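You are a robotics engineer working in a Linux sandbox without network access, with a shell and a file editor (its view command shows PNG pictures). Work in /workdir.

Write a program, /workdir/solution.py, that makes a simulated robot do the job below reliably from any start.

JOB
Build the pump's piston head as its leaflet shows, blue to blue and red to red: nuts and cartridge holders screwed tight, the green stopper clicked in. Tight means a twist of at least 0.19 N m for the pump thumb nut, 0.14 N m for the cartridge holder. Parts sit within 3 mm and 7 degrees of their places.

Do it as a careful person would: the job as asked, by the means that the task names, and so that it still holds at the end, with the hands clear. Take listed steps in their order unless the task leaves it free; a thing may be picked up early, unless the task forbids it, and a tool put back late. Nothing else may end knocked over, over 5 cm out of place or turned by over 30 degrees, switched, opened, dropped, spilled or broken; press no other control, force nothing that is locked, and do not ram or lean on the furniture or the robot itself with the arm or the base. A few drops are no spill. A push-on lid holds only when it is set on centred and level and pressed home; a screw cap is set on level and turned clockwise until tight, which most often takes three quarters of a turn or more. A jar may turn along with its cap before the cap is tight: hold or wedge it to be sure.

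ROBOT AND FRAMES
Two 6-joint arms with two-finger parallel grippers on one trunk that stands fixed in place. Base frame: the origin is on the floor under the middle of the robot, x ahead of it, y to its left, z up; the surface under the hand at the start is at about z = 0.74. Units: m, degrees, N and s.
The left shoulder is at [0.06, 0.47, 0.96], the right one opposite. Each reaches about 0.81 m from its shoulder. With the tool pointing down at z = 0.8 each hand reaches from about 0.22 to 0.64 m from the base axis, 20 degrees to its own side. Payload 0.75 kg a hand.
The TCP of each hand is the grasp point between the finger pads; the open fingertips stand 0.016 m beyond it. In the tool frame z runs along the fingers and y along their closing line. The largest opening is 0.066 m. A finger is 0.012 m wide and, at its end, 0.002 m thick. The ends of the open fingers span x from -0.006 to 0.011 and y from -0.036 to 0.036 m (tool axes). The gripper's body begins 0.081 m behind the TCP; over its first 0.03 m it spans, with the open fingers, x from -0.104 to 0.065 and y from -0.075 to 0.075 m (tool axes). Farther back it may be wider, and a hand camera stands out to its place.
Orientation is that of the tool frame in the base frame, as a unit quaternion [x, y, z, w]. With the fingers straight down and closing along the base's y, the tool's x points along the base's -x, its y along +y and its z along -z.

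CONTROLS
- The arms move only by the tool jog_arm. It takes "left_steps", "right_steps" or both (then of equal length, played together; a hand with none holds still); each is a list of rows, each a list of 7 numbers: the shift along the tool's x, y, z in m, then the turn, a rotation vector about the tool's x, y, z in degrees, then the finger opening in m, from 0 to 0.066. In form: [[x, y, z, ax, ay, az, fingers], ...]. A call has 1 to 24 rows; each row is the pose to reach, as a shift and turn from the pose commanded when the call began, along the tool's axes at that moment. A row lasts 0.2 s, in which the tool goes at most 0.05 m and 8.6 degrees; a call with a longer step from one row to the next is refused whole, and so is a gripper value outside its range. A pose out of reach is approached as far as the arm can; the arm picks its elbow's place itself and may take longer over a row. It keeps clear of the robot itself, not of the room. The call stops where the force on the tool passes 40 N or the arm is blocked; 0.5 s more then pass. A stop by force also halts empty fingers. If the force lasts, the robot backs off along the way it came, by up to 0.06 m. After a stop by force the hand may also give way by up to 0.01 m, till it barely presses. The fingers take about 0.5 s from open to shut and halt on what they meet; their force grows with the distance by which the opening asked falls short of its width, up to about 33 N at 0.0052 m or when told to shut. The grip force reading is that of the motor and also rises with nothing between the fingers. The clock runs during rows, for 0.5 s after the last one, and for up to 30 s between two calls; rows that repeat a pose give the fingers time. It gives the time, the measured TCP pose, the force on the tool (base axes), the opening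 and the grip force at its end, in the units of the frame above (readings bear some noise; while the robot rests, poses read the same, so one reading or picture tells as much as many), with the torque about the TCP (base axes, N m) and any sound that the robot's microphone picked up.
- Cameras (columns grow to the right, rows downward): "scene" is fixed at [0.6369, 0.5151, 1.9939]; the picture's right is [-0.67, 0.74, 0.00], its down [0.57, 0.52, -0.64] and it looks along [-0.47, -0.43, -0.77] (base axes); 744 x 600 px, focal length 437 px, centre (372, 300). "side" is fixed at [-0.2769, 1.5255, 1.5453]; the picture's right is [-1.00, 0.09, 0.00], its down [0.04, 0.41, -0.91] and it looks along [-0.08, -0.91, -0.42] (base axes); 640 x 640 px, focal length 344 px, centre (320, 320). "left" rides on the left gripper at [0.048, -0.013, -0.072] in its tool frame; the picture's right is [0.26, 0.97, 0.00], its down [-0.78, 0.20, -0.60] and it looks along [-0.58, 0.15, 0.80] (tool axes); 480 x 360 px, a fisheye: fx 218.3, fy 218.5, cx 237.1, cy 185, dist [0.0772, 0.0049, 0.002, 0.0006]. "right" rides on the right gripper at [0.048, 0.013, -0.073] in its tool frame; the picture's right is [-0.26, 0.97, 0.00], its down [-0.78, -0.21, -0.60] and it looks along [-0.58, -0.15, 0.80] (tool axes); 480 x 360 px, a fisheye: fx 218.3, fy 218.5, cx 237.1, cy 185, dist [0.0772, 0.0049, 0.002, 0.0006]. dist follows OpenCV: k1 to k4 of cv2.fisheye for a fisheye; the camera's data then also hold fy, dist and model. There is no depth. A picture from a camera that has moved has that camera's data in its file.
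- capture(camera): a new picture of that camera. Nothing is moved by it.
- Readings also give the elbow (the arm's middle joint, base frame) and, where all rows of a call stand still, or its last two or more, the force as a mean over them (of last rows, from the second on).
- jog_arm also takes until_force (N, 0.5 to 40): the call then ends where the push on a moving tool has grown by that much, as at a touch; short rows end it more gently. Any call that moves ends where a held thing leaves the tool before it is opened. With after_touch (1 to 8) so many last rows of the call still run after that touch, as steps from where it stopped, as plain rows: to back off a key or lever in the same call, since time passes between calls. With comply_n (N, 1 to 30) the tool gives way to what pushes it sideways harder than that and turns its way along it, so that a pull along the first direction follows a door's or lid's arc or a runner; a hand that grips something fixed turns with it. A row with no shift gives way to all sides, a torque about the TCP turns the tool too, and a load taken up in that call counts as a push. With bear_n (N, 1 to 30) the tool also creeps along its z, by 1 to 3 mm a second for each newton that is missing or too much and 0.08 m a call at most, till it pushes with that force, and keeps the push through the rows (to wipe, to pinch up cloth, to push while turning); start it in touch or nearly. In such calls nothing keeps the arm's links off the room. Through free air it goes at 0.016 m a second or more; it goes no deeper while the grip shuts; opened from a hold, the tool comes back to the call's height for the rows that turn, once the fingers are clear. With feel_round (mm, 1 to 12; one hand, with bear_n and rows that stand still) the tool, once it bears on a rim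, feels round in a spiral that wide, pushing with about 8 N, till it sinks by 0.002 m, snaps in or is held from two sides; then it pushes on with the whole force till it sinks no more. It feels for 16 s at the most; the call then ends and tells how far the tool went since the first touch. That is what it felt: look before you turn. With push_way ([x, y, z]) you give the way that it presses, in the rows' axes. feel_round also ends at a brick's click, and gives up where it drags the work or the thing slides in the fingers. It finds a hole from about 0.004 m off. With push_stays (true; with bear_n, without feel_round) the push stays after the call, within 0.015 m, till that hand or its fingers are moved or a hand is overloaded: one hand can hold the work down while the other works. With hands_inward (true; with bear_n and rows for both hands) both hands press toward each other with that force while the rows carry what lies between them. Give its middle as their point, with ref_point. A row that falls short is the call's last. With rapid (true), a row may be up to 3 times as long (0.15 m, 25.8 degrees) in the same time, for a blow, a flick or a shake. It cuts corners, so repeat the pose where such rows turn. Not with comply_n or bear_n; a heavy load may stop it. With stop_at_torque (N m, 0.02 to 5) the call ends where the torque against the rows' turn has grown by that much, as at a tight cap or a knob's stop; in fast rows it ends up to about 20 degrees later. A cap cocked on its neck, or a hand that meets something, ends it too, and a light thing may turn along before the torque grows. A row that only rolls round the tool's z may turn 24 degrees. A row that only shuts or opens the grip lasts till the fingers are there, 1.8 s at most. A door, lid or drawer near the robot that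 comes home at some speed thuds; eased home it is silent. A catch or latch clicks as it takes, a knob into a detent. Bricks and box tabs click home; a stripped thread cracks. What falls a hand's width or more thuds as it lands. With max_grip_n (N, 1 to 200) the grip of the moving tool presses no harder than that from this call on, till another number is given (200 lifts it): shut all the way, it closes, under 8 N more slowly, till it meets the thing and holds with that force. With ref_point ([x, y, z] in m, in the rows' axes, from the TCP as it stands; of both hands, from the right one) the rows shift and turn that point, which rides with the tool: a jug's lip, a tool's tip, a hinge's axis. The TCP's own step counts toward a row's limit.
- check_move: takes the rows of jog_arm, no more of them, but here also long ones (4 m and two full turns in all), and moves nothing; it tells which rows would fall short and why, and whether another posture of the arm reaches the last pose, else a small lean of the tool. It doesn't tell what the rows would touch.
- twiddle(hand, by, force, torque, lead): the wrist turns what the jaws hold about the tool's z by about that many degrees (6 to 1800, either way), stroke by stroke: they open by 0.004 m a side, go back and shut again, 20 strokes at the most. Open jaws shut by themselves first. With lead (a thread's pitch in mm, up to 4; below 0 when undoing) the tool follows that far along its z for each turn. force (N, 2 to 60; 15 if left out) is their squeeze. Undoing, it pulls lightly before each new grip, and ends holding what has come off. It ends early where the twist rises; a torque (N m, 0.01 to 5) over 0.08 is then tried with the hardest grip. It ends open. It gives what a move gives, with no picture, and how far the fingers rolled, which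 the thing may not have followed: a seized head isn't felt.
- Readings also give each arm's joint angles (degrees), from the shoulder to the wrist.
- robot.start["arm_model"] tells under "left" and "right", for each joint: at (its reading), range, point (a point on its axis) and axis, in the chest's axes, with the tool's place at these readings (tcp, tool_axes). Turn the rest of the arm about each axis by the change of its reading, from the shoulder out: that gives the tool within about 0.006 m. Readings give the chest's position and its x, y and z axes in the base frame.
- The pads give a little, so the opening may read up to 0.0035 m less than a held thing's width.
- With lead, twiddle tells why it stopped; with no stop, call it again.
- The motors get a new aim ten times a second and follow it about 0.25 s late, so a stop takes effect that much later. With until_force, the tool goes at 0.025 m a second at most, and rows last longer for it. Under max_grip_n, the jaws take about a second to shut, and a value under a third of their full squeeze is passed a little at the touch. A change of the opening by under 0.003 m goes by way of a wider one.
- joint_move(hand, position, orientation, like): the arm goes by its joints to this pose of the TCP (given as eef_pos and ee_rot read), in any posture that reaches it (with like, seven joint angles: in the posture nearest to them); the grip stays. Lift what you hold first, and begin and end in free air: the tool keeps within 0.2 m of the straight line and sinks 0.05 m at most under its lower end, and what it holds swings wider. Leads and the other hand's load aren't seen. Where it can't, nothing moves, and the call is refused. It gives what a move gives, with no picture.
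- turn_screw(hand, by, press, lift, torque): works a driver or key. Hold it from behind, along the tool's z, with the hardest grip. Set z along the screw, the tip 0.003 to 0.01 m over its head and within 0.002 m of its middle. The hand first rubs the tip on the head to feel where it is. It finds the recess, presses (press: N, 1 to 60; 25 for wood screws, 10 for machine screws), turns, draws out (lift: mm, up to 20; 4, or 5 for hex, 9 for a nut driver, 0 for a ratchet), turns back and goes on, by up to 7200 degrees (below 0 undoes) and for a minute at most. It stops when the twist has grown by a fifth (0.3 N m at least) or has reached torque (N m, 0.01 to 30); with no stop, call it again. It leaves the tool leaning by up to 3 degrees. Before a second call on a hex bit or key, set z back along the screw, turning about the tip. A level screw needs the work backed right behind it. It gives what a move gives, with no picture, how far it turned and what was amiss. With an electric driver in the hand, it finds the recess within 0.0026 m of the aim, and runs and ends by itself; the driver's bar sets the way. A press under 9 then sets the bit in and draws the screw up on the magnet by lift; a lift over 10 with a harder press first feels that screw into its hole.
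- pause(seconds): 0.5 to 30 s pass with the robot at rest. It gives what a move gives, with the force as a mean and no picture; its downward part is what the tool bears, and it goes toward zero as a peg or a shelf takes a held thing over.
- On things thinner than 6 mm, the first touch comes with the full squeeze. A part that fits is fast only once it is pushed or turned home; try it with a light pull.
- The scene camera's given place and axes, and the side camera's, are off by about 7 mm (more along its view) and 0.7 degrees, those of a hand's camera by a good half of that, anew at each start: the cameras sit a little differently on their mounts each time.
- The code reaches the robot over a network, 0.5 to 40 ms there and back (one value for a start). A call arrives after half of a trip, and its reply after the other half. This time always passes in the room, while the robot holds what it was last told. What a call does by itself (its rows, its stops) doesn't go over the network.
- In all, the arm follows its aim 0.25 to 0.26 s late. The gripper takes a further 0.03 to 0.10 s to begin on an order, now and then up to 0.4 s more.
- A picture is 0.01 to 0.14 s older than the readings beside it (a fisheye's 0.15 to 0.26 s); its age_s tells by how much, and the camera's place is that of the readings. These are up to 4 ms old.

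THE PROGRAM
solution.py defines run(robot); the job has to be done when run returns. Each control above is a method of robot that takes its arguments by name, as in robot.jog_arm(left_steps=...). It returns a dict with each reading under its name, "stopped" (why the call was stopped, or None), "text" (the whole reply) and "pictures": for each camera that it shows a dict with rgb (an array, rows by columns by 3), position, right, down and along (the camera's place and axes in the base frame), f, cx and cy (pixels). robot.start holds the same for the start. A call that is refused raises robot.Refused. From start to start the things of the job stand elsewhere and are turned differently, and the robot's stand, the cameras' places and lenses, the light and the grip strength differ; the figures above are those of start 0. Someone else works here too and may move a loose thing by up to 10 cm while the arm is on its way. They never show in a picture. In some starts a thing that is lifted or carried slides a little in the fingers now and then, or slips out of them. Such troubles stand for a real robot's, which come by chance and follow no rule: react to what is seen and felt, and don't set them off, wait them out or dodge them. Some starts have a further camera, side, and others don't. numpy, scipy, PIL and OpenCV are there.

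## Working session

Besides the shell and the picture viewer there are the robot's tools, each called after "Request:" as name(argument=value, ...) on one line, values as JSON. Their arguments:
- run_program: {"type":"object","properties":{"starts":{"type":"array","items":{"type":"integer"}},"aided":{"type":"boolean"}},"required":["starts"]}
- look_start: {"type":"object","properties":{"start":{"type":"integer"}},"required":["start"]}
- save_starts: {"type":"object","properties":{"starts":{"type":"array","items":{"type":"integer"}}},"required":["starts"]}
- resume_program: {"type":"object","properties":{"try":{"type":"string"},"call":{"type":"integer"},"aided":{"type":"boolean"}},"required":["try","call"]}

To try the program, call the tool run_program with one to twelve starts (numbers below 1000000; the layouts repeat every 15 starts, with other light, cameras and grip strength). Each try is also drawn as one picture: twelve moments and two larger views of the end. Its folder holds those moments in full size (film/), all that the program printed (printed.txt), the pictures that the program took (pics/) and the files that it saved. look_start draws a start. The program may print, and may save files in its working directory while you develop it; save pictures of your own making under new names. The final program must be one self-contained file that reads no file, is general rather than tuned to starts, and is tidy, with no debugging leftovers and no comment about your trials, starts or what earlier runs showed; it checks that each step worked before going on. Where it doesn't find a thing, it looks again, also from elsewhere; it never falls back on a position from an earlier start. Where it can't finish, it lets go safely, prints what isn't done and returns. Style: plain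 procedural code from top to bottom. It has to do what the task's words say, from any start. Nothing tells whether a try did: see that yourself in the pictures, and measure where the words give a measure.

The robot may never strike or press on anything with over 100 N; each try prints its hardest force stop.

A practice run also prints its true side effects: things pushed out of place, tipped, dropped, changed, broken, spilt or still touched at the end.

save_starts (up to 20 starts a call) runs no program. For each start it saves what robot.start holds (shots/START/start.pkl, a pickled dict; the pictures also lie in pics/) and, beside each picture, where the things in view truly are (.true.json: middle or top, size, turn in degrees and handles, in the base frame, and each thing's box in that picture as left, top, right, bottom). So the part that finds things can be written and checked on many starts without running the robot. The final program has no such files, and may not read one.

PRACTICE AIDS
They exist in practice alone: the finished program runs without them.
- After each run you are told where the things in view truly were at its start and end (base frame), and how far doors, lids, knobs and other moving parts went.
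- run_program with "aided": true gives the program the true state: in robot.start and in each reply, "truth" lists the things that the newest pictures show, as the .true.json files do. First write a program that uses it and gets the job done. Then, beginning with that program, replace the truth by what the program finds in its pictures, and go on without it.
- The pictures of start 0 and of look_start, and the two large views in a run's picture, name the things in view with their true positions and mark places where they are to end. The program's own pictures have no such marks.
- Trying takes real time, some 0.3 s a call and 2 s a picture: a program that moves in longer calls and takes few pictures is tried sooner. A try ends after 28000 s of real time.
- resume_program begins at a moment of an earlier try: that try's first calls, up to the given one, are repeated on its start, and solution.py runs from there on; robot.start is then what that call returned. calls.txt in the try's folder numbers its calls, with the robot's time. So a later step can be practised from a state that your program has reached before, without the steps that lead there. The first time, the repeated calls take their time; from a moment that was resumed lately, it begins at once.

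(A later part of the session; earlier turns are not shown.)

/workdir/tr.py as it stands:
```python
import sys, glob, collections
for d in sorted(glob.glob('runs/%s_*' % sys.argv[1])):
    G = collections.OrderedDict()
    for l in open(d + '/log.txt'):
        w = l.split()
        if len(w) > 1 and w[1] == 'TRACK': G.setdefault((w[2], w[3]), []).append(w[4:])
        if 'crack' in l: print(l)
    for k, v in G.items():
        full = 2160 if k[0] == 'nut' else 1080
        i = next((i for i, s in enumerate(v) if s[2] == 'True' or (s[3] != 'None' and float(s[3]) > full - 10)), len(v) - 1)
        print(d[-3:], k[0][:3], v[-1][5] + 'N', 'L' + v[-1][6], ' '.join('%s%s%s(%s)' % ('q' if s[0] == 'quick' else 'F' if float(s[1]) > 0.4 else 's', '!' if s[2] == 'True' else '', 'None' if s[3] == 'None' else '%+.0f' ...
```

Request:
run_program(starts=[195,196,197,198,199,200,201,202], aided=true)

```text
start 195: the program ran to its end; ended at 1280 s after 652 calls; force stops 0; side effects: none; picture: runs/034_start195/film.png
truly, at the start (base frame, m): pump piston middle [0.44, 0.3, 0.78], turned -90.0 degrees; guide bush middle [0.261, 0.045, 0.746], turned -16.0 degrees; wash seal middle [0.455, 0.216, 0.75], turned 18.0 degrees; piston seal middle [0.394, 0.378, 0.744], turned -123.0 degrees; pump piston middle [0.44, 0.25, 0.78], turned -90.0 degrees; guide bush middle [0.265, -0.129, 0.746], turned -71.0 degrees; wash seal middle [0.488, 0.273, 0.75], turned -80.0 degrees; piston seal middle [0.311, 0.186, 0.75], turned 64.0 degrees; wash housing middle [0.54, 0.225, 0.761], turned -90.0 degrees; pump head middle [0.54, -0.225, 0.767], turned -90.0 degrees; inlet check cartridge middle [0.342, -0.278, 0.762], turned -88.0 degrees; outlet check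 cartridge middle [0.335, -0.313, 0.762], turned 106.0 degrees; pump thumb nut middle [0.398, 0.227, 0.754], turned -95.0 degrees; cartridge holder middle [0.41, -0.06, 0.765], turned 156.0 degrees; pump thumb nut middle [0.405, -0.296, 0.754], turned 26.0 degrees; cartridge holder middle [0.325, -0.232, 0.765], turned -51.0 degrees
truly, at the end (base frame, m): wash housing middle [0.507, 0.001, 0.811], turned -91.0 degrees; pump head middle [0.507, 0.001, 0.847], turned -91.0 degrees; outlet check cartridge middle [0.507, -0.024, 0.866], turned 54.0 degrees; pump thumb nut middle [0.508, 0.064, 0.868], turned 164.0 degrees; cartridge holder middle [0.508, 0.026, 0.879], turned 149.0 degrees; pump thumb nut middle [0.507, -0.062, 0.868], turned 22.0 degrees; cartridge holder middle [0.507, -0.024, 0.879], turned -106.0 degrees; purge stopper middle [0.507, 0.001, 0.882], turned 33.0 degrees
Looking again, as the cartridge holder is not where it was expected.
The piston head is built.

start 196: the program ran to its end; ended at 1423 s after 945 calls; force stops 0; side effects: none; picture: runs/034_start196/film.png
truly, at the start (base frame, m): pump piston middle [0.44, 0.3, 0.78], turned -90.0 degrees; guide bush middle [0.358, 0.211, 0.752], turned -160.0 degrees; wash seal middle [0.487, 0.312, 0.75], turned 11.0 degrees; piston seal middle [0.359, 0.139, 0.75], turned 139.0 degrees; pump piston middle [0.44, 0.25, 0.78], turned -90.0 degrees; guide bush middle [0.59, -0.086, 0.752], turned -100.0 degrees; wash seal middle [0.478, 0.199, 0.75], turned 52.0 degrees; piston seal middle [0.368, 0.081, 0.75], turned 46.0 degrees; wash housing middle [0.552, 0.261, 0.761], turned 81.0 degrees; pump head middle [0.54, -0.225, 0.767], turned -90.0 degrees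; inlet check cartridge middle [0.462, -0.141, 0.762], turned 63.0 degrees; outlet check cartridge middle [0.322, 0.054, 0.762], turned 21.0 degrees; pump thumb nut middle [0.559, 0.149, 0.754], turned 70.0 degrees; cartridge holder middle [0.273, -0.117, 0.759], turned -117.0 degrees; pump thumb nut middle [0.281, 0.141, 0.748], turned -137.0 degrees; cartridge holder middle [0.406, -0.237, 0.765], turned -13.0 degrees
truly, at the end (base frame, m): pump piston middle [0.505, -0.025, 0.808], turned -69.0 degrees; guide bush middle [0.506, 0.025, 0.806], turned -151.0 degrees; pump piston middle [0.505, 0.025, 0.808], turned -117.0 degrees; wash housing middle [0.506, 0.0, 0.811], turned 90.0 degrees; pump head middle [0.505, 0.0, 0.847], turned -90.0 degrees; inlet check cartridge middle [0.462, -0.141, 0.762], turned 63.0 degrees; outlet check cartridge middle [0.322, 0.054, 0.762], turned 21.0 degrees; pump thumb nut middle [0.505, 0.063, 0.868], turned 12.0 degrees; cartridge holder middle [0.273, -0.117, 0.759], turned -117.0 degrees; pump thumb nut middle [0.498, -0.05, 0.872], turned 161.0 degrees; cartridge holder middle [0.406, -0.237, 0.765], turned -13.0 degrees; purge stopper middle [0.395, -0.037, 0.776], turned -49.0 degrees
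Looking again, as the piston seal is not where it was expected.
Looking again, as the thumb nut is not on its guide.
Looking again, as no loose thumb nut is to be seen.
Looking again, as no loose thumb nut is to be seen.
Looking again, as no loose thumb nut is to be seen.
Looking again, as no loose thumb nut is to be seen.
Looking again, as no loose thumb nut is to be seen.
Looking again, as no loose thumb nut is to be seen.
Gave up, as no loose thumb nut is to be seen. Not done: thumb nut, inlet cartridge, outlet cartridge, cartridge holder, cartridge holder, stopper.

start 197: the program ran to its end; ended at 1458 s after 768 calls; force stops 1, the hardest at 40 N; side effects: none; picture: runs/034_start197/film.png
truly, at the start (base frame, m): pump piston middle [0.49, 0.4, 0.78], turned -90.0 degrees; guide bush middle [0.401, 0.378, 0.752], turned 53.0 degrees; wash seal middle [0.331, 0.289, 0.744], turned 12.0 degrees; piston seal middle [0.308, 0.008, 0.744], turned 41.0 degrees; pump piston middle [0.49, 0.35, 0.78], turned -90.0 degrees; guide bush middle [0.313, 0.24, 0.746], turned -9.0 degrees; wash seal middle [0.639, 0.346, 0.75], turned -137.0 degrees; piston seal middle [0.313, 0.364, 0.744], turned 170.0 degrees; wash housing middle [0.577, 0.336, 0.761], turned 89.0 degrees; pump head middle [0.582, -0.172, 0.767], turned -136.0 degrees; inlet check cartridge middle [0.499, -0.298, 0.756], turned -47.0 degrees; outlet check cartridge middle [0.474, -0.226, 0.762], turned -146.0 degrees; pump thumb nut middle [0.403, 0.314, 0.754], turned 126.0 degrees; cartridge holder middle [0.409, -0.124, 0.765], turned -15.0 degrees; pump thumb nut middle [0.36, -0.008, 0.754], turned 169.0 degrees; cartridge holder middle [0.416, 0.054, 0.765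], turned 149.0 degrees
truly, at the end (base frame, m): pump piston middle [0.557, 0.073, 0.808], turned -94.0 degrees; pump piston middle [0.557, 0.123, 0.808], turned -162.0 degrees; wash housing middle [0.558, 0.098, 0.811], turned 90.0 degrees; pump head middle [0.558, 0.098, 0.847], turned -90.0 degrees; pump thumb nut middle [0.557, 0.161, 0.868], turned 56.0 degrees; cartridge holder middle [0.558, 0.073, 0.879], turned -30.0 degrees; pump thumb nut middle [0.557, 0.035, 0.868], turned 143.0 degrees; cartridge holder middle [0.558, 0.123, 0.879], turned 163.0 degrees; purge stopper middle [0.558, 0.098, 0.882], turned 123.0 degrees
Looking again, as a move was stopped in row 23 (left hand): the force on the tool passed its limit at 40 N (the readings are from after the stop); the commanded pose is now the measured one.
The piston head is built.

start 198: the program ran to its end; ended at 1471 s after 705 calls; force stops 0; side effects: none; picture: runs/034_start198/film.png
truly, at the start (base frame, m): pump piston middle [0.49, 0.35, 0.78], turned -90.0 degrees; guide bush middle [0.425, 0.178, 0.752], turned -14.0 degrees; wash seal middle [0.307, 0.148, 0.744], turned -7.0 degrees; piston seal middle [0.43, 0.276, 0.75], turned -153.0 degrees; pump piston middle [0.49, 0.3, 0.78], turned -90.0 degrees; guide bush middle [0.381, -0.137, 0.752], turned -91.0 degrees; wash seal middle [0.391, 0.46, 0.744], turned -13.0 degrees; piston seal middle [0.412, 0.119, 0.75], turned 165.0 degrees; wash housing middle [0.528, 0.474, 0.755], turned 5.0 degrees; pump head middle [0.589, -0.144, 0.767], turned -105.0 degrees; inlet check cartridge middle [0.397, -0.204, 0.762], turned -146.0 degrees; outlet check cartridge middle [0.447, 0.097, 0.762], turned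 126.0 degrees; pump thumb nut middle [0.31, 0.201, 0.748], turned -10.0 degrees; cartridge holder middle [0.444, -0.106, 0.765], turned 149.0 degrees; pump thumb nut middle [0.617, 0.205, 0.754], turned 95.0 degrees; cartridge holder middle [0.445, -0.378, 0.759], turned 144.0 degrees
truly, at the end (base frame, m): pump piston middle [0.556, 0.025, 0.808], turned -71.0 degrees; wash housing middle [0.556, 0.05, 0.811], turned -90.0 degrees; pump head middle [0.556, 0.05, 0.847], turned -90.0 degrees; pump thumb nut middle [0.556, -0.013, 0.868], turned 51.0 degrees; cartridge holder middle [0.556, 0.075, 0.879], turned 169.0 degrees; pump thumb nut middle [0.556, 0.113, 0.868], turned 30.0 degrees; cartridge holder middle [0.556, 0.025, 0.879], turned -81.0 degrees; purge stopper middle [0.556, 0.05, 0.882], turned 146.0 degrees
Looking again, as the guide bush is not where it was expected.
The piston head is built.

start 199: the program ran to its end; ended at 1259 s after 610 calls; force stops 0; side effects: none; picture: runs/034_start199/film.png
truly, at the start (base frame, m): pump piston middle [0.44, 0.3, 0.78], turned -90.0 degrees; guide bush middle [0.326, 0.002, 0.752], turned 173.0 degrees; wash seal middle [0.388, 0.331, 0.75], turned -169.0 degrees; piston seal middle [0.43, 0.137, 0.75], turned 106.0 degrees; pump piston middle [0.44, 0.25, 0.78], turned -90.0 degrees; guide bush middle [0.267, 0.152, 0.746], turned 170.0 degrees; wash seal middle [0.317, 0.088, 0.75], turned 130.0 degrees; piston seal middle [0.399, 0.383, 0.744], turned -60.0 degrees; wash housing middle [0.575, 0.19, 0.761], turned 85.0 degrees; pump head middle [0.54, -0.225, 0.767], turned -90.0 degrees; inlet check cartridge middle [0.358, 0.048, 0.762], turned 104.0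 degrees; outlet check cartridge middle [0.417, -0.019, 0.762], turned -177.0 degrees; pump thumb nut middle [0.266, -0.024, 0.748], turned -27.0 degrees; cartridge holder middle [0.262, 0.072, 0.759], turned -10.0 degrees; pump thumb nut middle [0.595, 0.066, 0.754], turned 68.0 degrees; cartridge holder middle [0.342, -0.328, 0.765], turned 76.0 degrees
truly, at the end (base frame, m): pump piston middle [0.505, -0.026, 0.808], turned -60.0 degrees; pump piston middle [0.505, 0.024, 0.808], turned -116.0 degrees; wash housing middle [0.505, -0.001, 0.811], turned 90.0 degrees; pump head middle [0.505, -0.001, 0.847], turned -90.0 degrees; outlet check cartridge middle [0.505, -0.026, 0.866], turned -172.0 degrees; pump thumb nut middle [0.505, 0.062, 0.868], turned 9.0 degrees; cartridge holder middle [0.505, 0.024, 0.879], turned 41.0 degrees; pump thumb nut middle [0.505, -0.064, 0.868], turned 50.0 degrees; cartridge holder middle [0.505, -0.026, 0.879], turned 11.0 degrees; purge stopper middle [0.505, -0.001, 0.882], turned 120.0 degrees
The piston head is built.

start 200: the program ran to its end; ended at 1513 s after 661 calls; force stops 0; side effects: none; picture: runs/034_start200/film.png
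truly, at the start (base frame, m): pump piston middle [0.49, 0.3, 0.78], turned -90.0 degrees; guide bush middle [0.401, 0.128, 0.752], turned 27.0 degrees; wash seal middle [0.426, 0.329, 0.75], turned -80.0 degrees; piston seal middle [0.37, 0.325, 0.75], turned -46.0 degrees; pump piston middle [0.49, 0.25, 0.78], turned -90.0 degrees; guide bush middle [0.323, 0.152, 0.746], turned -3.0 degrees; wash seal middle [0.454, 0.084, 0.75], turned 56.0 degrees; piston seal middle [0.532, 0.26, 0.75], turned 66.0 degrees; wash housing middle [0.59, 0.225, 0.761], turned -90.0 degrees; pump head middle [0.59, -0.225, 0.767], turned -90.0 degrees; inlet check cartridge middle [0.444, 0.011, 0.762], turned 16.0 degrees; outlet check cartridge middle [0.445, -0.094, 0.762], turned 117.0 degrees; pump thumb nut middle [0.328, -0.024, 0.748], turned -82.0 degrees; cartridge holder middle [0.393, -0.053, 0.765], turned -122.0 degrees; pump thumb nut middle [0.437, -0.294, 0.754], turned 42.0 degrees; cartridge holder middle [0.39, -0.103, 0.765], turned -29.0 degrees
truly, at the end (base frame, m): wash housing middle [0.556, 0.0, 0.811], turned -90.0 degrees; pump head middle [0.556, -0.001, 0.847], turned -90.0 degrees; outlet check cartridge middle [0.556, -0.026, 0.866], turned 147.0 degrees; pump thumb nut middle [0.556, 0.063, 0.868], turned -155.0 degrees; cartridge holder middle [0.557, -0.026, 0.879], turned -113.0 degrees; pump thumb nut middle [0.556, -0.063, 0.868], turned -53.0 degrees; cartridge holder middle [0.556, 0.024, 0.879], turned -9.0 degrees; purge stopper middle [0.556, -0.001, 0.882], turned -39.0 degrees
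Looking again, as the cartridge holder is not where it was expected.
The piston head is built.

start 201: the program ran to its end; ended at 692 s after 512 calls; force stops 0; side effects: none; picture: runs/034_start201/film.png
truly, at the start (base frame, m): pump piston middle [0.54, 0.2, 0.78], turned -90.0 degrees; guide bush middle [0.415, 0.04, 0.752], turned 42.0 degrees; wash seal middle [0.546, 0.101, 0.75], turned 148.0 degrees; piston seal middle [0.455, -0.015, 0.75], turned -102.0 degrees; pump piston middle [0.54, 0.15, 0.78], turned -90.0 degrees; guide bush middle [0.521, 0.327, 0.746], turned 159.0 degrees; wash seal middle [0.524, 0.046, 0.75], turned 115.0 degrees; piston seal middle [0.512, -0.102, 0.75], turned -150.0 degrees; wash housing middle [0.64, 0.125, 0.761], turned -90.0 degrees; pump head middle [0.631, -0.31, 0.767], turned -47.0 degrees; inlet check cartridge middle [0.357, -0.036, 0.756], turned 102.0 degrees; outlet check cartridge middle [0.444, -0.183, 0.762], turned -25.0 degrees; pump thumb nut middle [0.429, -0.276, 0.754], turned 153.0 degrees; cartridge holder middle [0.747, -0.365, 0.759], turned 155.0 degrees; pump thumb nut middle [0.413, -0.132, 0.754], turned -113.0 degrees; cartridge holder middle [0.492, -0.301, 0.765], turned 59.0 degrees
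truly, at the end (base frame, m): pump piston middle [0.605, -0.075, 0.808], turned -132.0 degrees; guide bush middle [0.605, -0.075, 0.806], turned 59.0 degrees; wash seal middle [0.605, -0.125, 0.816], turned 77.0 degrees; piston seal middle [0.455, -0.015, 0.75], turned -102.0 degrees; pump piston middle [0.605, -0.125, 0.808], turned -160.0 degrees; guide bush middle [0.605, -0.125, 0.806], turned 59.0 degrees; wash seal middle [0.605, -0.075, 0.816], turned 104.0 degrees; piston seal middle [0.512, -0.102, 0.75], turned -150.0 degrees; wash housing middle [0.682, 0.158, 0.761], turned -92.0 degrees; pump head middle [0.631, -0.31, 0.767], turned -47.0 degrees; outlet check cartridge middle [0.444, -0.183, 0.762], turned -25.0 degrees; pump thumb nut middle [0.429, -0.276, 0.754], turned 153.0 degrees; cartridge holder middle [0.747, -0.365, 0.759], turned 155.0 degrees; pump thumb nut middle [0.413, -0.132, 0.754], turned -113.0 degrees; cartridge holder middle [0.492, -0.301, 0.765], turned 59.0 degrees; purge stopper middle [0.508, -0.5, 0.77], turned -120.0 degrees
Looking again, as the wash housing is not where it was expected.
Looking again, as no hand can get the wash housing to its place.
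Looking again, as no hand can get the wash housing to its place.
Looking again, as no hand can get the wash housing to its place.
Looking again, as no hand can get the wash housing to its place.
Looking again, as no hand can get the wash housing to its place.
Looking again, as no hand can get the wash housing to its place.
Gave up, as no hand can get the wash housing to its place. Not done: wash housing, piston seal, piston seal, pump head, thumb nut, thumb nut, inlet cartridge, outlet cartridge, cartridge holder, cartridge holder, stopper.

start 202: the program ran to its end; ended at 1409 s after 649 calls; force stops 0; side effects: none; picture: runs/034_start202/film.png
truly, at the start (base frame, m): pump piston middle [0.44, 0.3, 0.78], turned -90.0 degrees; guide bush middle [0.335, 0.198, 0.752], turned -161.0 degrees; wash seal middle [0.485, 0.291, 0.75], turned -125.0 degrees; piston seal middle [0.275, -0.125, 0.744], turned 62.0 degrees; pump piston middle [0.44, 0.25, 0.78], turned -90.0 degrees; guide bush middle [0.384, 0.264, 0.752], turned 158.0 degrees; wash seal middle [0.48, 0.16, 0.75], turned 163.0 degrees; piston seal middle [0.326, 0.299, 0.75], turned -83.0 degrees; wash housing middle [0.555, 0.198, 0.761], turned 94.0 degrees; pump head middle [0.512, -0.189, 0.767], turned 113.0 degrees; inlet check cartridge middle [0.384, -0.104, 0.762], turned 170.0 degrees; outlet check cartridge middle [0.281, -0.07, 0.756], turned 121.0 degrees; pump thumb nut middle [0.284, -0.227, 0.751], turned -3.0 degrees; cartridge holder middle [0.313, -0.02, 0.765], turned -113.0 degrees; pump thumb nut middle [0.285, 0.126, 0.75], turned -75.0 degrees; cartridge holder middle [0.366, -0.047, 0.765], turned -21.0 degrees
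truly, at the end (base frame, m): pump piston middle [0.505, -0.025, 0.808], turned -64.0 degrees; pump piston middle [0.505, 0.024, 0.808], turned -123.0 degrees; guide bush middle [0.506, -0.025, 0.806], turned 60.0 degrees; wash housing middle [0.505, -0.001, 0.811], turned 90.0 degrees; pump head middle [0.506, -0.001, 0.847], turned -90.0 degrees; outlet check cartridge middle [0.506, -0.025, 0.866], turned 78.0 degrees; pump thumb nut middle [0.505, -0.063, 0.868], turned -180.0 degrees; cartridge holder middle [0.506, 0.024, 0.879], turned -89.0 degrees; pump thumb nut middle [0.505, 0.063, 0.868], turned 15.0 degrees; cartridge holder middle [0.505, -0.026, 0.879], turned 0.0 degrees; purge stopper middle [0.506, -0.001, 0.882], turned -27.0 degrees
Looking again, as the cartridge holder is not where it was expected.
The piston head is built.
```

```bash
cd /workdir && python3 tr.py 034; grep -n "PRINT" runs/034_start196/log.txt runs/034_start197/log.txt runs/034_start201/log.txt | cut -c1-160
```

```text
195 nut 29N L25 q+1(130) q!+37(32) s!+43(35) F+59(54) F+64(54) F+66(54)
195 nut 30N L25 q!+27(38) s!+33(4) F+52(56) F+53(55) F+55(55)
195 hol 30N L30 q!-1(95) s!+0(12) F+0(55) F+0(55) F+0(55)
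195 hol 29N L35 q!+0(87) s!+0(21) F+0(55) F+0(55) F+0(55)
196 nut 33N L30 q!+18(42) s!+25(5) F+51(55) F+52(55) F+53(54)
196 nut 4N L25 q-1955(129)
197 nut 31N L20 q!+44(119) s!+47(32) F+65(54) F+66(56) F+68(54)
197 nut 27N L40 q+1(90) q!+24(23) s!+32(32) F+46(54) q!+51(6) s!+51(6) F+58(56) F+60(57) F+61(56)
197 hol 26N L30 q!-3(32) s!-1(19) F-1(54) F-1(54) F+0(54)
197 hol 30N L30 q!-12(28) s!+0(20) F+0(55) F+0(55) F+0(55)
198 nut 33N L25 q!+32(92) s!+33(0) F+57(55) F+58(55) F+58(55)
198 nut 33N L45 q-6(90) q!+25(32) s!+32(7) F+46(55) F+54(55) F+56(55)
198 hol 30N L40 q+1(120) q!+0(2) s!+1(4) F+1(55) F+1(55) F+1(55)
198 hol 30N L30 q!-6(21) s!+0(7) F+0(49) F+0(49) F+0(49)
199 nut 32N L25 q!+46(73) s!+46(27) F+51(55) F+52(54) F+54(54)
199 nut 33N L25 q!+32(58) s!+33(15) F+54(55) F+56(54) F+57(54)
199 hol 30N L35 q+10(109) q!+15(4) s!+15(32) F+15(57) F+15(57) F+15(55)
199 hol 30N L35 q!+0(85) s!+0(16) F+0(55) F+0(54) F+0(55)
200 nut 30N L40 q!+36(94) s!+37(7) F+48(56) F+50(55) F+51(55)
200 nut 33N L45 q+16(120) q!+31(17) s!+32(19) F+53(55) F+54(55) F+55(55)
200 hol 30N L50 q+0(99) q!+0(15) s+0(55) s+0(55) s!+0(15) F+0(55) F+0(54) F+0(55)
200 hol 30N L45 q!+1(83) s!+1(16) F+1(55) F+1(55) F+1(55)
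202 nut 21N L30 q!+34(55) s!+39(16) F+48(55) F+52(55) F+53(55)
202 nut 21N L25 q-4(130) q+33(129) q!+37(33) s+38(54) s+39(54) s+41(55) q!+41(44) s+42(53) s!+43(44) F+44(55) F+44(55) F+45(55)
202 hol 20N L35 q!+0(89) s+1(55) s!+0(24) F+1(55) F+1(55) F+1(55)
202 hol 21N L35 q!+0(92) s+0(55) s+0(55) s!+0(1) F+0(55) F+0(55) F+0(55)
runs/034_start196/log.txt:126: 256.5 PRINT Looking again, as the piston seal is not where it was expected.
runs/034_start196/log.txt:296: 705.9 PRINT Looking again, as the thumb nut is not on its guide.
runs/034_start196/log.txt:303: 799.8 PRINT Looking again, as no loose thumb nut is to be seen.
runs/034_start196/log.txt:310: 898.4 PRINT Looking again, as no loose thumb nut is to be seen.
runs/034_start196/log.txt:317: 998.6 PRINT Looking again, as no loose thumb nut is to be seen.
runs/034_start196/log.txt:324:1100.8 PRINT Looking again, as no loose thumb nut is to be seen.
runs/034_start196/log.txt:331:1203.5 PRINT Looking again, as no loose thumb nut is to be seen.
runs/034_start196/log.txt:338:1306.6 PRINT Looking again, as no loose thumb nut is to be seen.
runs/034_start196/log.txt:345:1409.5 PRINT Gave up, as no loose thumb nut is to be seen. Not done: thumb nut, inlet cartridge, outlet cartridge, cartridge holde
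runs/034_start197/log.txt:382: 847.0 PRINT Looking again, as a move was stopped in row 23 (left hand): the force on the tool passed its limit at 40 N (the readi
runs/034_start197/log.txt:971:1451.4 PRINT The piston head is built.
runs/034_start201/log.txt:151: 312.3 PRINT Looking again, as the wash housing is not where it was expected.
runs/034_start201/log.txt:157: 357.4 PRINT Looking again, as no hand can get the wash housing to its place.
runs/034_start201/log.txt:163: 411.3 PRINT Looking again, as no hand can get the wash housing to its place.
runs/034_start201/log.txt:169: 465.4 PRINT Looking again, as no hand can get the wash housing to its place.
runs/034_start201/log.txt:175: 519.1 PRINT Looking again, as no hand can get the wash housing to its place.
runs/034_start201/log.txt:181: 572.1 PRINT Looking again, as no hand can get the wash housing to its place.
runs/034_start201/log.txt:187: 625.1 PRINT Looking again, as no hand can get the wash housing to its place.
runs/034_start201/log.txt:193: 678.2 PRINT Gave up, as no hand can get the wash housing to its place. Not done: wash housing, piston seal, piston seal, pump hea
```

```bash
cd /workdir && grep -n "STROKES\|STATE" runs/034_start202/log.txt | tail -14; grep "stroke \|regrip\|TRACK" runs/034_start202/log.txt | cut -c1-112 | awk '/TRACK nut/{n++} n>15 && n<=46' | grep -v TRACK | grep -B1 "slow\|True" | sed 's/dq.*//' | head -70
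```

```text
115: 237.3 STATE 173
132: 266.3 STATE 193
147: 296.1 STATE 212
170: 349.5 STATE 241
183: 376.0 STROKES left 30.00 [  20. -110.] lags [-0.12  0.15 -0.07 -0.07]
255: 587.6 STATE 312
270: 615.2 STROKES right 25.00 [110. -20.] lags [-0.1  -0.08  0.04 -0.15]
365: 873.1 STATE 402
389: 911.6 STATE 431
406: 938.8 STATE 451
430:1027.9 STROKES left 35.00 [  10. -100.] lags [-0.07 -0.18  0.02 -0.25]
485:1185.7 STATE 558
509:1217.9 STROKES right 35.00 [100. -10.] lags [ 0.01  0.03 -0.04 -0.06]
566:1381.4 STATE 629
 546.3     regrip [1.88 0.24 3.01] [-11.5  16.5  -0.1] 
 549.3    stroke quick 0.19 True tw -0.21 off [ 1.45 -0.96  2.95] turned 55 F [-4.9  5.   0.1] w 23.4
 553.4     regrip [ 2.22  0.64 -0.36] [-10.2  13.3  -0.3] 
 556.7    stroke slow 0.29 True tw -0.24 off [ 1.39 -0.01 -0.35] turned 16 F [-4.4  8.2 -6.5] w 23.4
 560.1     regrip [ 2.24  0.61 -1.55] [-8.5 10.6  0.3] 
 565.5    stroke slow 1.50 False tw 0.11 off [ 2.25 -1.34 -1.9 ] turned 55 F [ 10.7 -11.5  -1.1] w 24.6
 568.6     regrip [ 3.03  0.89 -0.65] [-11.6  15.5   0.4] 
 574.0    stroke slow 1.50 False tw 0.20 off [ 0.8  -0.46 -1.82] turned 55 F [ 7.2 -8.8 -0.6] w 24.9
 577.2     regrip [ 3.02  1.12 -1.14] [-9.9 14.8 -0.1] 
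 582.6    stroke slow 1.50 False tw 0.11 off [ 1.24 -0.73 -2.02] turned 55 F [ 7.9 -8.3 -0.3] w 24.9
--
 784.0     regrip [-1.27  1.54  1.37] [-13.5  -8.1   0.4] 
 785.8    stroke quick 0.19 True tw -0.41 off [-0.3   0.14 -0.55] turned 33 F [-8.5 -4.8 -4.2] w 23.4
 788.9     regrip [-1.41  2.06 -2.52] [-14.7  -8.5  -0.7] 
 796.8    stroke slow 0.29 False tw 0.24 off [ 0.79  1.69 -4.19] turned 54 F [12.4  8.8 -0.3] w 24.9
 799.7     regrip [-1.52  2.21 -2.7 ] [-15.4  -9.3   0.8] 
 807.5    stroke slow 0.25 False tw 0.28 off [ 0.08  0.74 -4.09] turned 54 F [11.7  8.8 -0.1] w 24.9
 810.5     regrip [-1.26  1.67 -2.61] [-14.2  -9.4  -0.4] 
 818.0    stroke slow 0.21 False tw 0.14 off [ 0.5   1.45 -3.98] turned 55 F [ 9.1  7.7 -3.3] w 24.9
 820.9     regrip [-1.26  2.01 -2.81] [-16.2 -10.4  -0.7] 
 823.0    stroke quick 0.19 True tw -0.13 off [-2.   -4.41 -4.1 ] turned 44 F [-10.7  -9.5  -1.8] w 23.4
 827.3     regrip [-1.65  3.52 -3.72] [ 7.1  2.7 11.2] 
 832.7    stroke slow 0.29 False tw 0.37 off [ 3.43  6.38 -4.97] turned 53 F [17.5 13.9 -4.9] w 24.3
 836.2     regrip [-1.8   3.94 -1.61] [-18.  -12.    1.6] 
 842.5    stroke slow 0.25 True tw -0.07 off [ 1.82  5.52 -3.54] turned 44 F [ 3.3  3.3 -1.5] w 23.4
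 846.4     regrip [-0.86  0.78 -3.12] [-6.2 -3.9 -0.3] 
 851.8    stroke slow 1.50 False tw 0.31 off [ 0.09  0.61 -4.95] turned 55 F [ 9.7  8.  -1.8] w 24.6
 854.8     regrip [-1.12  1.27 -1.7 ] [-14.   -8.7  -0.1] 
 860.2    stroke slow 1.50 False tw 0.26 off [-0.42  0.   -3.68] turned 55 F [10.5  7.7 -1.4] w 24.6
```

```bash
cd /workdir && sed -n 262,310p runs/034_start196/log.txt | cut -c1-260; sed -n 138,165p runs/034_start201/log.txt | cut -c1-300; sed -n 372,384p runs/034_start197/log.txt | cut -c1-200
```

```text
 613.7     regrip [ 1.93  0.39 -2.88] [-3.8  5.9  0.5] dq [-0.13  0.75 -0.58  0.42  0.32 -0.98] q-aim [ 0.09  1.24  0.48  0.09 -0.09 -0.66] way [-1.  1. -1.  1.  1. -1.]
 619.1    stroke slow 1.50 False tw 0.31 off [ 0.5  -0.62 -3.54] turned 55 F [  8.7 -10.5  -1.9] w 24.8
 619.1 TRACK nut 63 slow 1.50 False 2212.00 55 34 30 14
 622.2     regrip [ 1.04  0.23 -2.48] [-7.  11.7 -1. ] dq [-0.22  0.42 -0.    0.52  0.   -1.48] q-aim [ 0.    0.92  1.06  0.19 -0.4  -1.17] way [-1.  1. -1.  1.  1. -1.]
 628.0    stroke slow 1.50 False tw 0.35 off [-3.43  1.97 -3.06] turned 54 F [-3.7  0.2  4.5] w 24.2
 628.0 TRACK nut 63 slow 1.50 False 2213.00 54 33 30 6
 629.4    guess [ -0.15  62.74 121.53  23.37 -16.17] F [ 4.8 -5.1 -2. ] w 38.2
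 632.6   SEATED thumb nut v47 cam 0.83/677 fits 0.84/0.84 0.83/0.83 0.28/0.27 0.43/0.34 0.40/0.24 [ 0.02 -0.04 -0.22  0.02  0.03 -0.  ]
 632.6 STATE 360
 632.6 FIT thumb nut -0.06
 632.6 TAKE thumb nut left cost 3.24 direct True from [-223.69  140.21   -6.24    0.03    0.02] lean 40 cant 0 q [-43.  48.  84. -26.  81. 150.] to [  0. -63.]
 639.7   see v48 cam 0.92/107 fits 0.84/0.82 0.84/0.82 moved [ 0.67  0.04  0.65 -0.04  0.27 -0.09]
 641.3    glide [ 2.16 -2.25  0.89 -0.68 -0.2  -0.12] F [-8.8  7.6  3.6] w 40.0
 642.2    steer [ 0.58  0.4  -0.36  0.47  0.27  0.07] F [-8.2  7.   3.9] w 40.0
 643.6    gripped 33 N [ 0.56  0.42 -0.37  0.57  0.34  0.1 ] F [-8.5  7.1  2. ] w 24.8
 651.3   hold v49 cam 0.80/395 fits 0.87/0.83 0.87/0.83 0.87/0.83 moved [-0.75  0.6   0.35  0.58  1.13 -0.17] camjump [-0.42 -0.12  1.46] at [ -0.21 -62.96 150.96   0.82  -0.64]
 652.9    glide [-0.27 -0.24  0.63 -0.05 -0.17  0.05] F [ 2.9 -3.6  2.7] w 24.8
 652.9   hold v50 cam 0.75/448 fits 0.84/0.80 0.85/0.79 0.85/0.79 moved [-0.03 -0.19 -0.06 -0.06  0.17 -0.1 ] camjump [-0.28  0.03  0.  ] at [ -0.55 -63.4  133.56  -0.05   0.03]
 654.0    steer [-0.64  0.02 -2.7   0.5   0.09 -0.16] F [-11.9  14.4  -2. ] w 24.8
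 654.9    press [  0.78 -63.43 127.16  -0.18  -0.26] F [-8.8 10.3  3.7] w 24.8
 655.8    press [ -1.49 -61.9  120.83   0.54  -1.04] F [-7.5  7.3 -0.7] w 24.8
 655.8   WORKED thumb nut calls 2 reached 6.17 of 7.30 q [-50.  50.  52.   2.  39.  -0.]
 659.8   SEATED thumb nut v51 cam 0.80/339 fits 0.30/0.30 0.83/0.83 0.84/0.84 0.34/0.34 0.84/0.77 [-0.31 -0.07  6.03 -0.46 -0.45  0.  ]
 659.8 STROKES right 25.00 [110. -20.] lags [-0.13 -0.2  -0.02  0.03]
 678.4   SEATED thumb nut v52 cam 0.81/603 fits 0.33/0.29 0.90/0.90 0.90/0.90 0.90/0.90 0.91/0.85 [-0.25 -0.06  5.65 -0.26  0.42  0.  ]
 680.0    glide [-5.75  0.46 -1.16  0.1   0.56  0.37] F [1.2 1.7 2.7] w 41.6
 681.0    steer [-2.61 -0.98 -2.12 -0.17 -0.34  0.12] F [3.1 0.9 2.8] w 41.6
 684.5     regrip [-1.71  2.75 -1.22] [11.2  8.   2.9] dq [ 0.08 -0.22  0.91  0.34 -0.77 -0.72] q-aim [ 0.16 -0.2   1.79 -0.06 -1.15 -0.59] way [-1.  1. -1.  1.  1. -1.]
 687.8    stroke quick 0.19 False tw 0.15 off [-0.95 -0.83  4.71] turned 130 F [ -8.7 -11.6   3.4] w 23.2
 687.8 TRACK nut -63 quick 0.19 False 129.00 130 32 25 15
 696.6     regrip [-8.52  1.63  0.52] [-1.1 -2.3  8.2] dq [ 0.24 -0.51  1.15  0.61  0.72  0.03] q-aim [ 0.32 -0.49  2.02  0.2   0.35  0.16] way [-1.  1. -1.  1.  1. -1.]
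 699.9    stroke quick 0.19 False tw 0.29 off [-6.59  9.13  6.9 ] turned 129 F [-8.  -4.8  2.6] w 16.6
 699.9 TRACK nut -63 quick 0.19 False 205.00 129 4 25 10
 705.9   SEATED thumb nut v53 cam 0.83/606 fits 0.26/0.16 0.19/0.11 0.20/0.12 0.24/0.15 0.31/0.12 [-0.25 -0.06  5.65 -0.26  0.42  0.  ]
 705.9 PRINT Looking again, as the thumb nut is not on its guide.
 752.4 DRIVE [0. 0. 0. 0. 0. 0.]
 752.4   GUIDE thumb nut 6 0.35 0.22 [ -0.07 -62.95 116.76   0.26  -0.13]
 752.4 STOCK missing ['thumb nut'] stopper 0.68 [-110  -37    0    0    0]; inlet cartridge 0.64 [ -43 -141    0    0    0]; outlet cartridge 0.64 [-183   54    0    0    0]; cartridge holder 0.66 [ -99 -236    0    0    0]; cartridge holder 0.59 [-232 -117   
 799.8 DRIVE [0. 0. 0. 0. 0. 0.]
 799.8   GUIDE thumb nut 6 0.31 0.21 [ -0.03 -62.89 129.36   0.03   0.21]
 799.8 STOCK missing ['thumb nut'] stopper 0.61 [-110  -37    0    0    0]; inlet cartridge 0.55 [ -43 -141    0    0    0]; outlet cartridge 0.63 [-183   54    0    0    0]; cartridge holder 0.64 [ -99 -237    0    0    0]; cartridge holder 0.55 [-232 -117   
 799.8 PRINT Looking again, as no loose thumb nut is to be seen.
 851.1 DRIVE [0. 0. 0. 0. 0. 0.]
 851.1   GUIDE thumb nut 6 0.34 0.22 [ -0.45 -62.98 113.72  -0.88   0.14]
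 851.1 STOCK missing ['thumb nut'] stopper 0.67 [-110  -37    0    0    0]; inlet cartridge 0.68 [ -43 -141    0    0    0]; outlet cartridge 0.63 [-183   54    0    0    0]; cartridge holder 0.67 [ -99 -236    0    0    0]; cartridge holder 0.61 [-232 -117   
 898.4 DRIVE [0. 0. 0. 0. 0. 0.]
 898.4   GUIDE thumb nut 6 0.30 0.20 [  0.04 -63.05 126.76   0.28  -0.44]
 898.4 STOCK missing ['thumb nut'] stopper 0.61 [-110  -37    0    0    0]; inlet cartridge 0.60 [ -43 -141    0    0    0]; outlet cartridge 0.61 [-183   54    0    0    0]; cartridge holder 0.64 [ -99 -237    0    0    0]; cartridge holder 0.58 [-232 -117   
 898.4 PRINT Looking again, as no loose thumb nut is to be seen.
 294.8    glide [ 0.71  0.82  2.17  0.04 -0.1   0.12] F [1.4 2.2 3.7] w 18.9
 294.8   hold v39 cam 0.74/322 fits 0.75/0.75 0.75/0.75 0.75/0.75 moved [ 0.06  0.07  0.07 -0.11 -0.4  -0.03] camjump [ 0.26 -0.59  0.18] at [  1.04 -24.7  104.42  -0.56   0.02]
 295.8    steer [-1.36 -1.19 -1.22 -0.42  0.23 -0.36] F [-10.2  -9.5  -0.2] w 18.9
 296.7    press [ -0.02 -25.32  91.5    0.04   0.46] F [-5.9 -6.1  1.8] w 18.9
 297.8    sink 8 [  0.43 -23.47  85.33   0.01   0.26] F [2.5 2.  3.1] w 18.9
 298.9    sink 8 [  0.3  -23.4   74.67  -0.13   0.29] F [3.7 3.6 2.3] w 18.9
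 298.9   WORKED wash seal calls 3 reached 21.33 of 16.00 q [ 39.  52.  56. -29.  51.  63.]
 302.0   SEATED wash seal v40 cam 0.75/318 fits 0.53/0.53 0.52/0.52 0.30/0.23 0.23/0.17 0.17/0.10 0.37/0.22 [-0.13 -0.66 -0.77  0.58  0.27  0.  ]
 302.0 STATE 226
 302.0 FIT wash housing 0.00
 302.0 TAKE wash housing left cost 34.57 direct False from [ 35.28 224.81   0.4   -0.71   0.09] lean 46 cant 11 q [-21.  63.  54. -55.  41.  99.] to [-96. 108.]
 312.3   see v41 cam 0.73/106 fits 0.15/0.09 0.43/0.26 moved [0. 0. 0. 0. 0. 0.]
 312.3    gripped 0 N [ 0.83 -0.25 33.83  0.06 -0.17 -0.14] F [-12.8   7.    3.2] w 65.7
 312.3 PRINT Looking again, as the wash housing is not where it was expected.
 357.4 DRIVE [0. 0. 0. 0. 0. 0.]
 357.4   GUIDE wash housing 6 0.34 0.25 [  0.16  -0.22 131.05  -0.36  -0.04]
 357.4 STOCK missing [] pump head 0.75 [  26 -210    0    0    0]; wash housing 0.82 [ 77 258   0  -1   0]; stopper 0.66 [ -97 -400   -6    0    0]; inlet cartridge 0.68 [-248   64   -6    0    0]; outlet cartridge 0.63 [-161  -83    0    0    0]; thumb nut 0.78 [-176 -176    0    0    0]; thumb nut
 357.4 TAKE wash housing left cost inf direct True from [ 77.42 257.97   0.39  -0.66  -0.07] lean -47 cant 14 q [-14.  83.  11. -46.  98. -95.] to [0. 0.]
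 357.4    gripped 0 N [-329.38  362.39  201.8    29.73  -53.11  -63.55] F [ 3.7 -0.2 -0.9] w 65.7
 357.4 PRINT Looking again, as no hand can get the wash housing to its place.
 411.3 DRIVE [0. 0. 0. 0. 0. 0.]
 411.3   GUIDE wash housing 6 0.45 0.30 [-0.04  0.   49.84 -0.29  0.  ]
 411.3 STOCK missing [] pump head 0.76 [  26 -210    0    0    0]; wash housing 0.83 [ 77 258   0  -1   0]; stopper 0.68 [ -97 -399   -6    0    0]; inlet cartridge 0.68 [-248   64   -6    0    0]; outlet cartridge 0.61 [-161  -83    0    0    0]; thumb nut 0.79 [-176 -175    0    0    0]; thumb nut
 411.3 TAKE wash housing left cost inf direct True from [ 77.19 257.97   0.45  -0.59  -0.05] lean -47 cant 14 q [-14.  83.  11. -46.  98. -95.] to [0. 0.]
 411.3    gripped 0 N [-328.18  364.6   199.83   29.59  -52.59  -64.04] F [ 4.2  0.8 -1.5] w 65.7
 411.3 PRINT Looking again, as no hand can get the wash housing to its place.
 465.4 DRIVE [0. 0. 0. 0. 0. 0.]
 465.4   GUIDE wash housing 6 0.32 0.24 [  0.3   -0.17 130.26   0.53  -0.04]
 828.9    guess [  0.62 -64.04 119.67  30.86 -19.31] F [-3.6  4.2  0. ] w 23.2
 828.9    stroke slow 0.29 True tw -0.21 off [ 0.62 -1.04 -4.55] turned 32 F [-3.6  4.2  0. ] w 23.2
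 828.9 TRACK nut -63 slow 0.29 True 2192.00 32 31 40 6
 831.8     regrip [-0.01 -1.85 -4.63] [-4.5  7.8  0.8] dq [-0.26  0.97 -1.01 -0.35  0.81 -0.17] q-aim [ 0.12  1.36 -0.14 -0.34  0.65 -0.16] way [-1.  1. -1.  1.  1. -1.]
 837.2    stroke slow 1.50 False tw 0.47 off [-0.21 -0.91 -4.67] turned 54 F [-13.4   7.8   1.9] w 23.6
 837.2 TRACK nut -63 slow 1.50 False 2206.00 54 33 40 16
 841.0     regrip [-0.12 -1.54 -3.96] [-2.2  3.   2.1] dq [-0.28  0.99 -1.19 -0.36  1.11  0.03] q-aim [ 0.1   1.38 -0.32 -0.34  0.95  0.04] way [-1.  1. -1.  1.  1. -1.]
 841.0    TEXT 418 jog_arm stops so far: 1, the hardest at 40 N
 841.0    TEXT 418 jog_arm stopped in row 23 (left hand): the force on the tool passed its limit at 40 N (the readings are from after the stop); the commanded pose is now the measured one
 847.0    guess [ -5.58 -56.12 117.67  21.39 -27.18] F [-3.9  3.8  7. ] w 17.7
 847.0 PRINT Looking again, as a move was stopped in row 23 (left hand): the force on the tool passed its limit at 40 N (the readings are from after the stop); the commanded pose is now the measured o
 847.0    TEXT 419 jog_arm stops so far: 1, the hardest at 40 N
 848.3    TEXT 420 jog_arm stops so far: 1, the hardest at 40 N
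```

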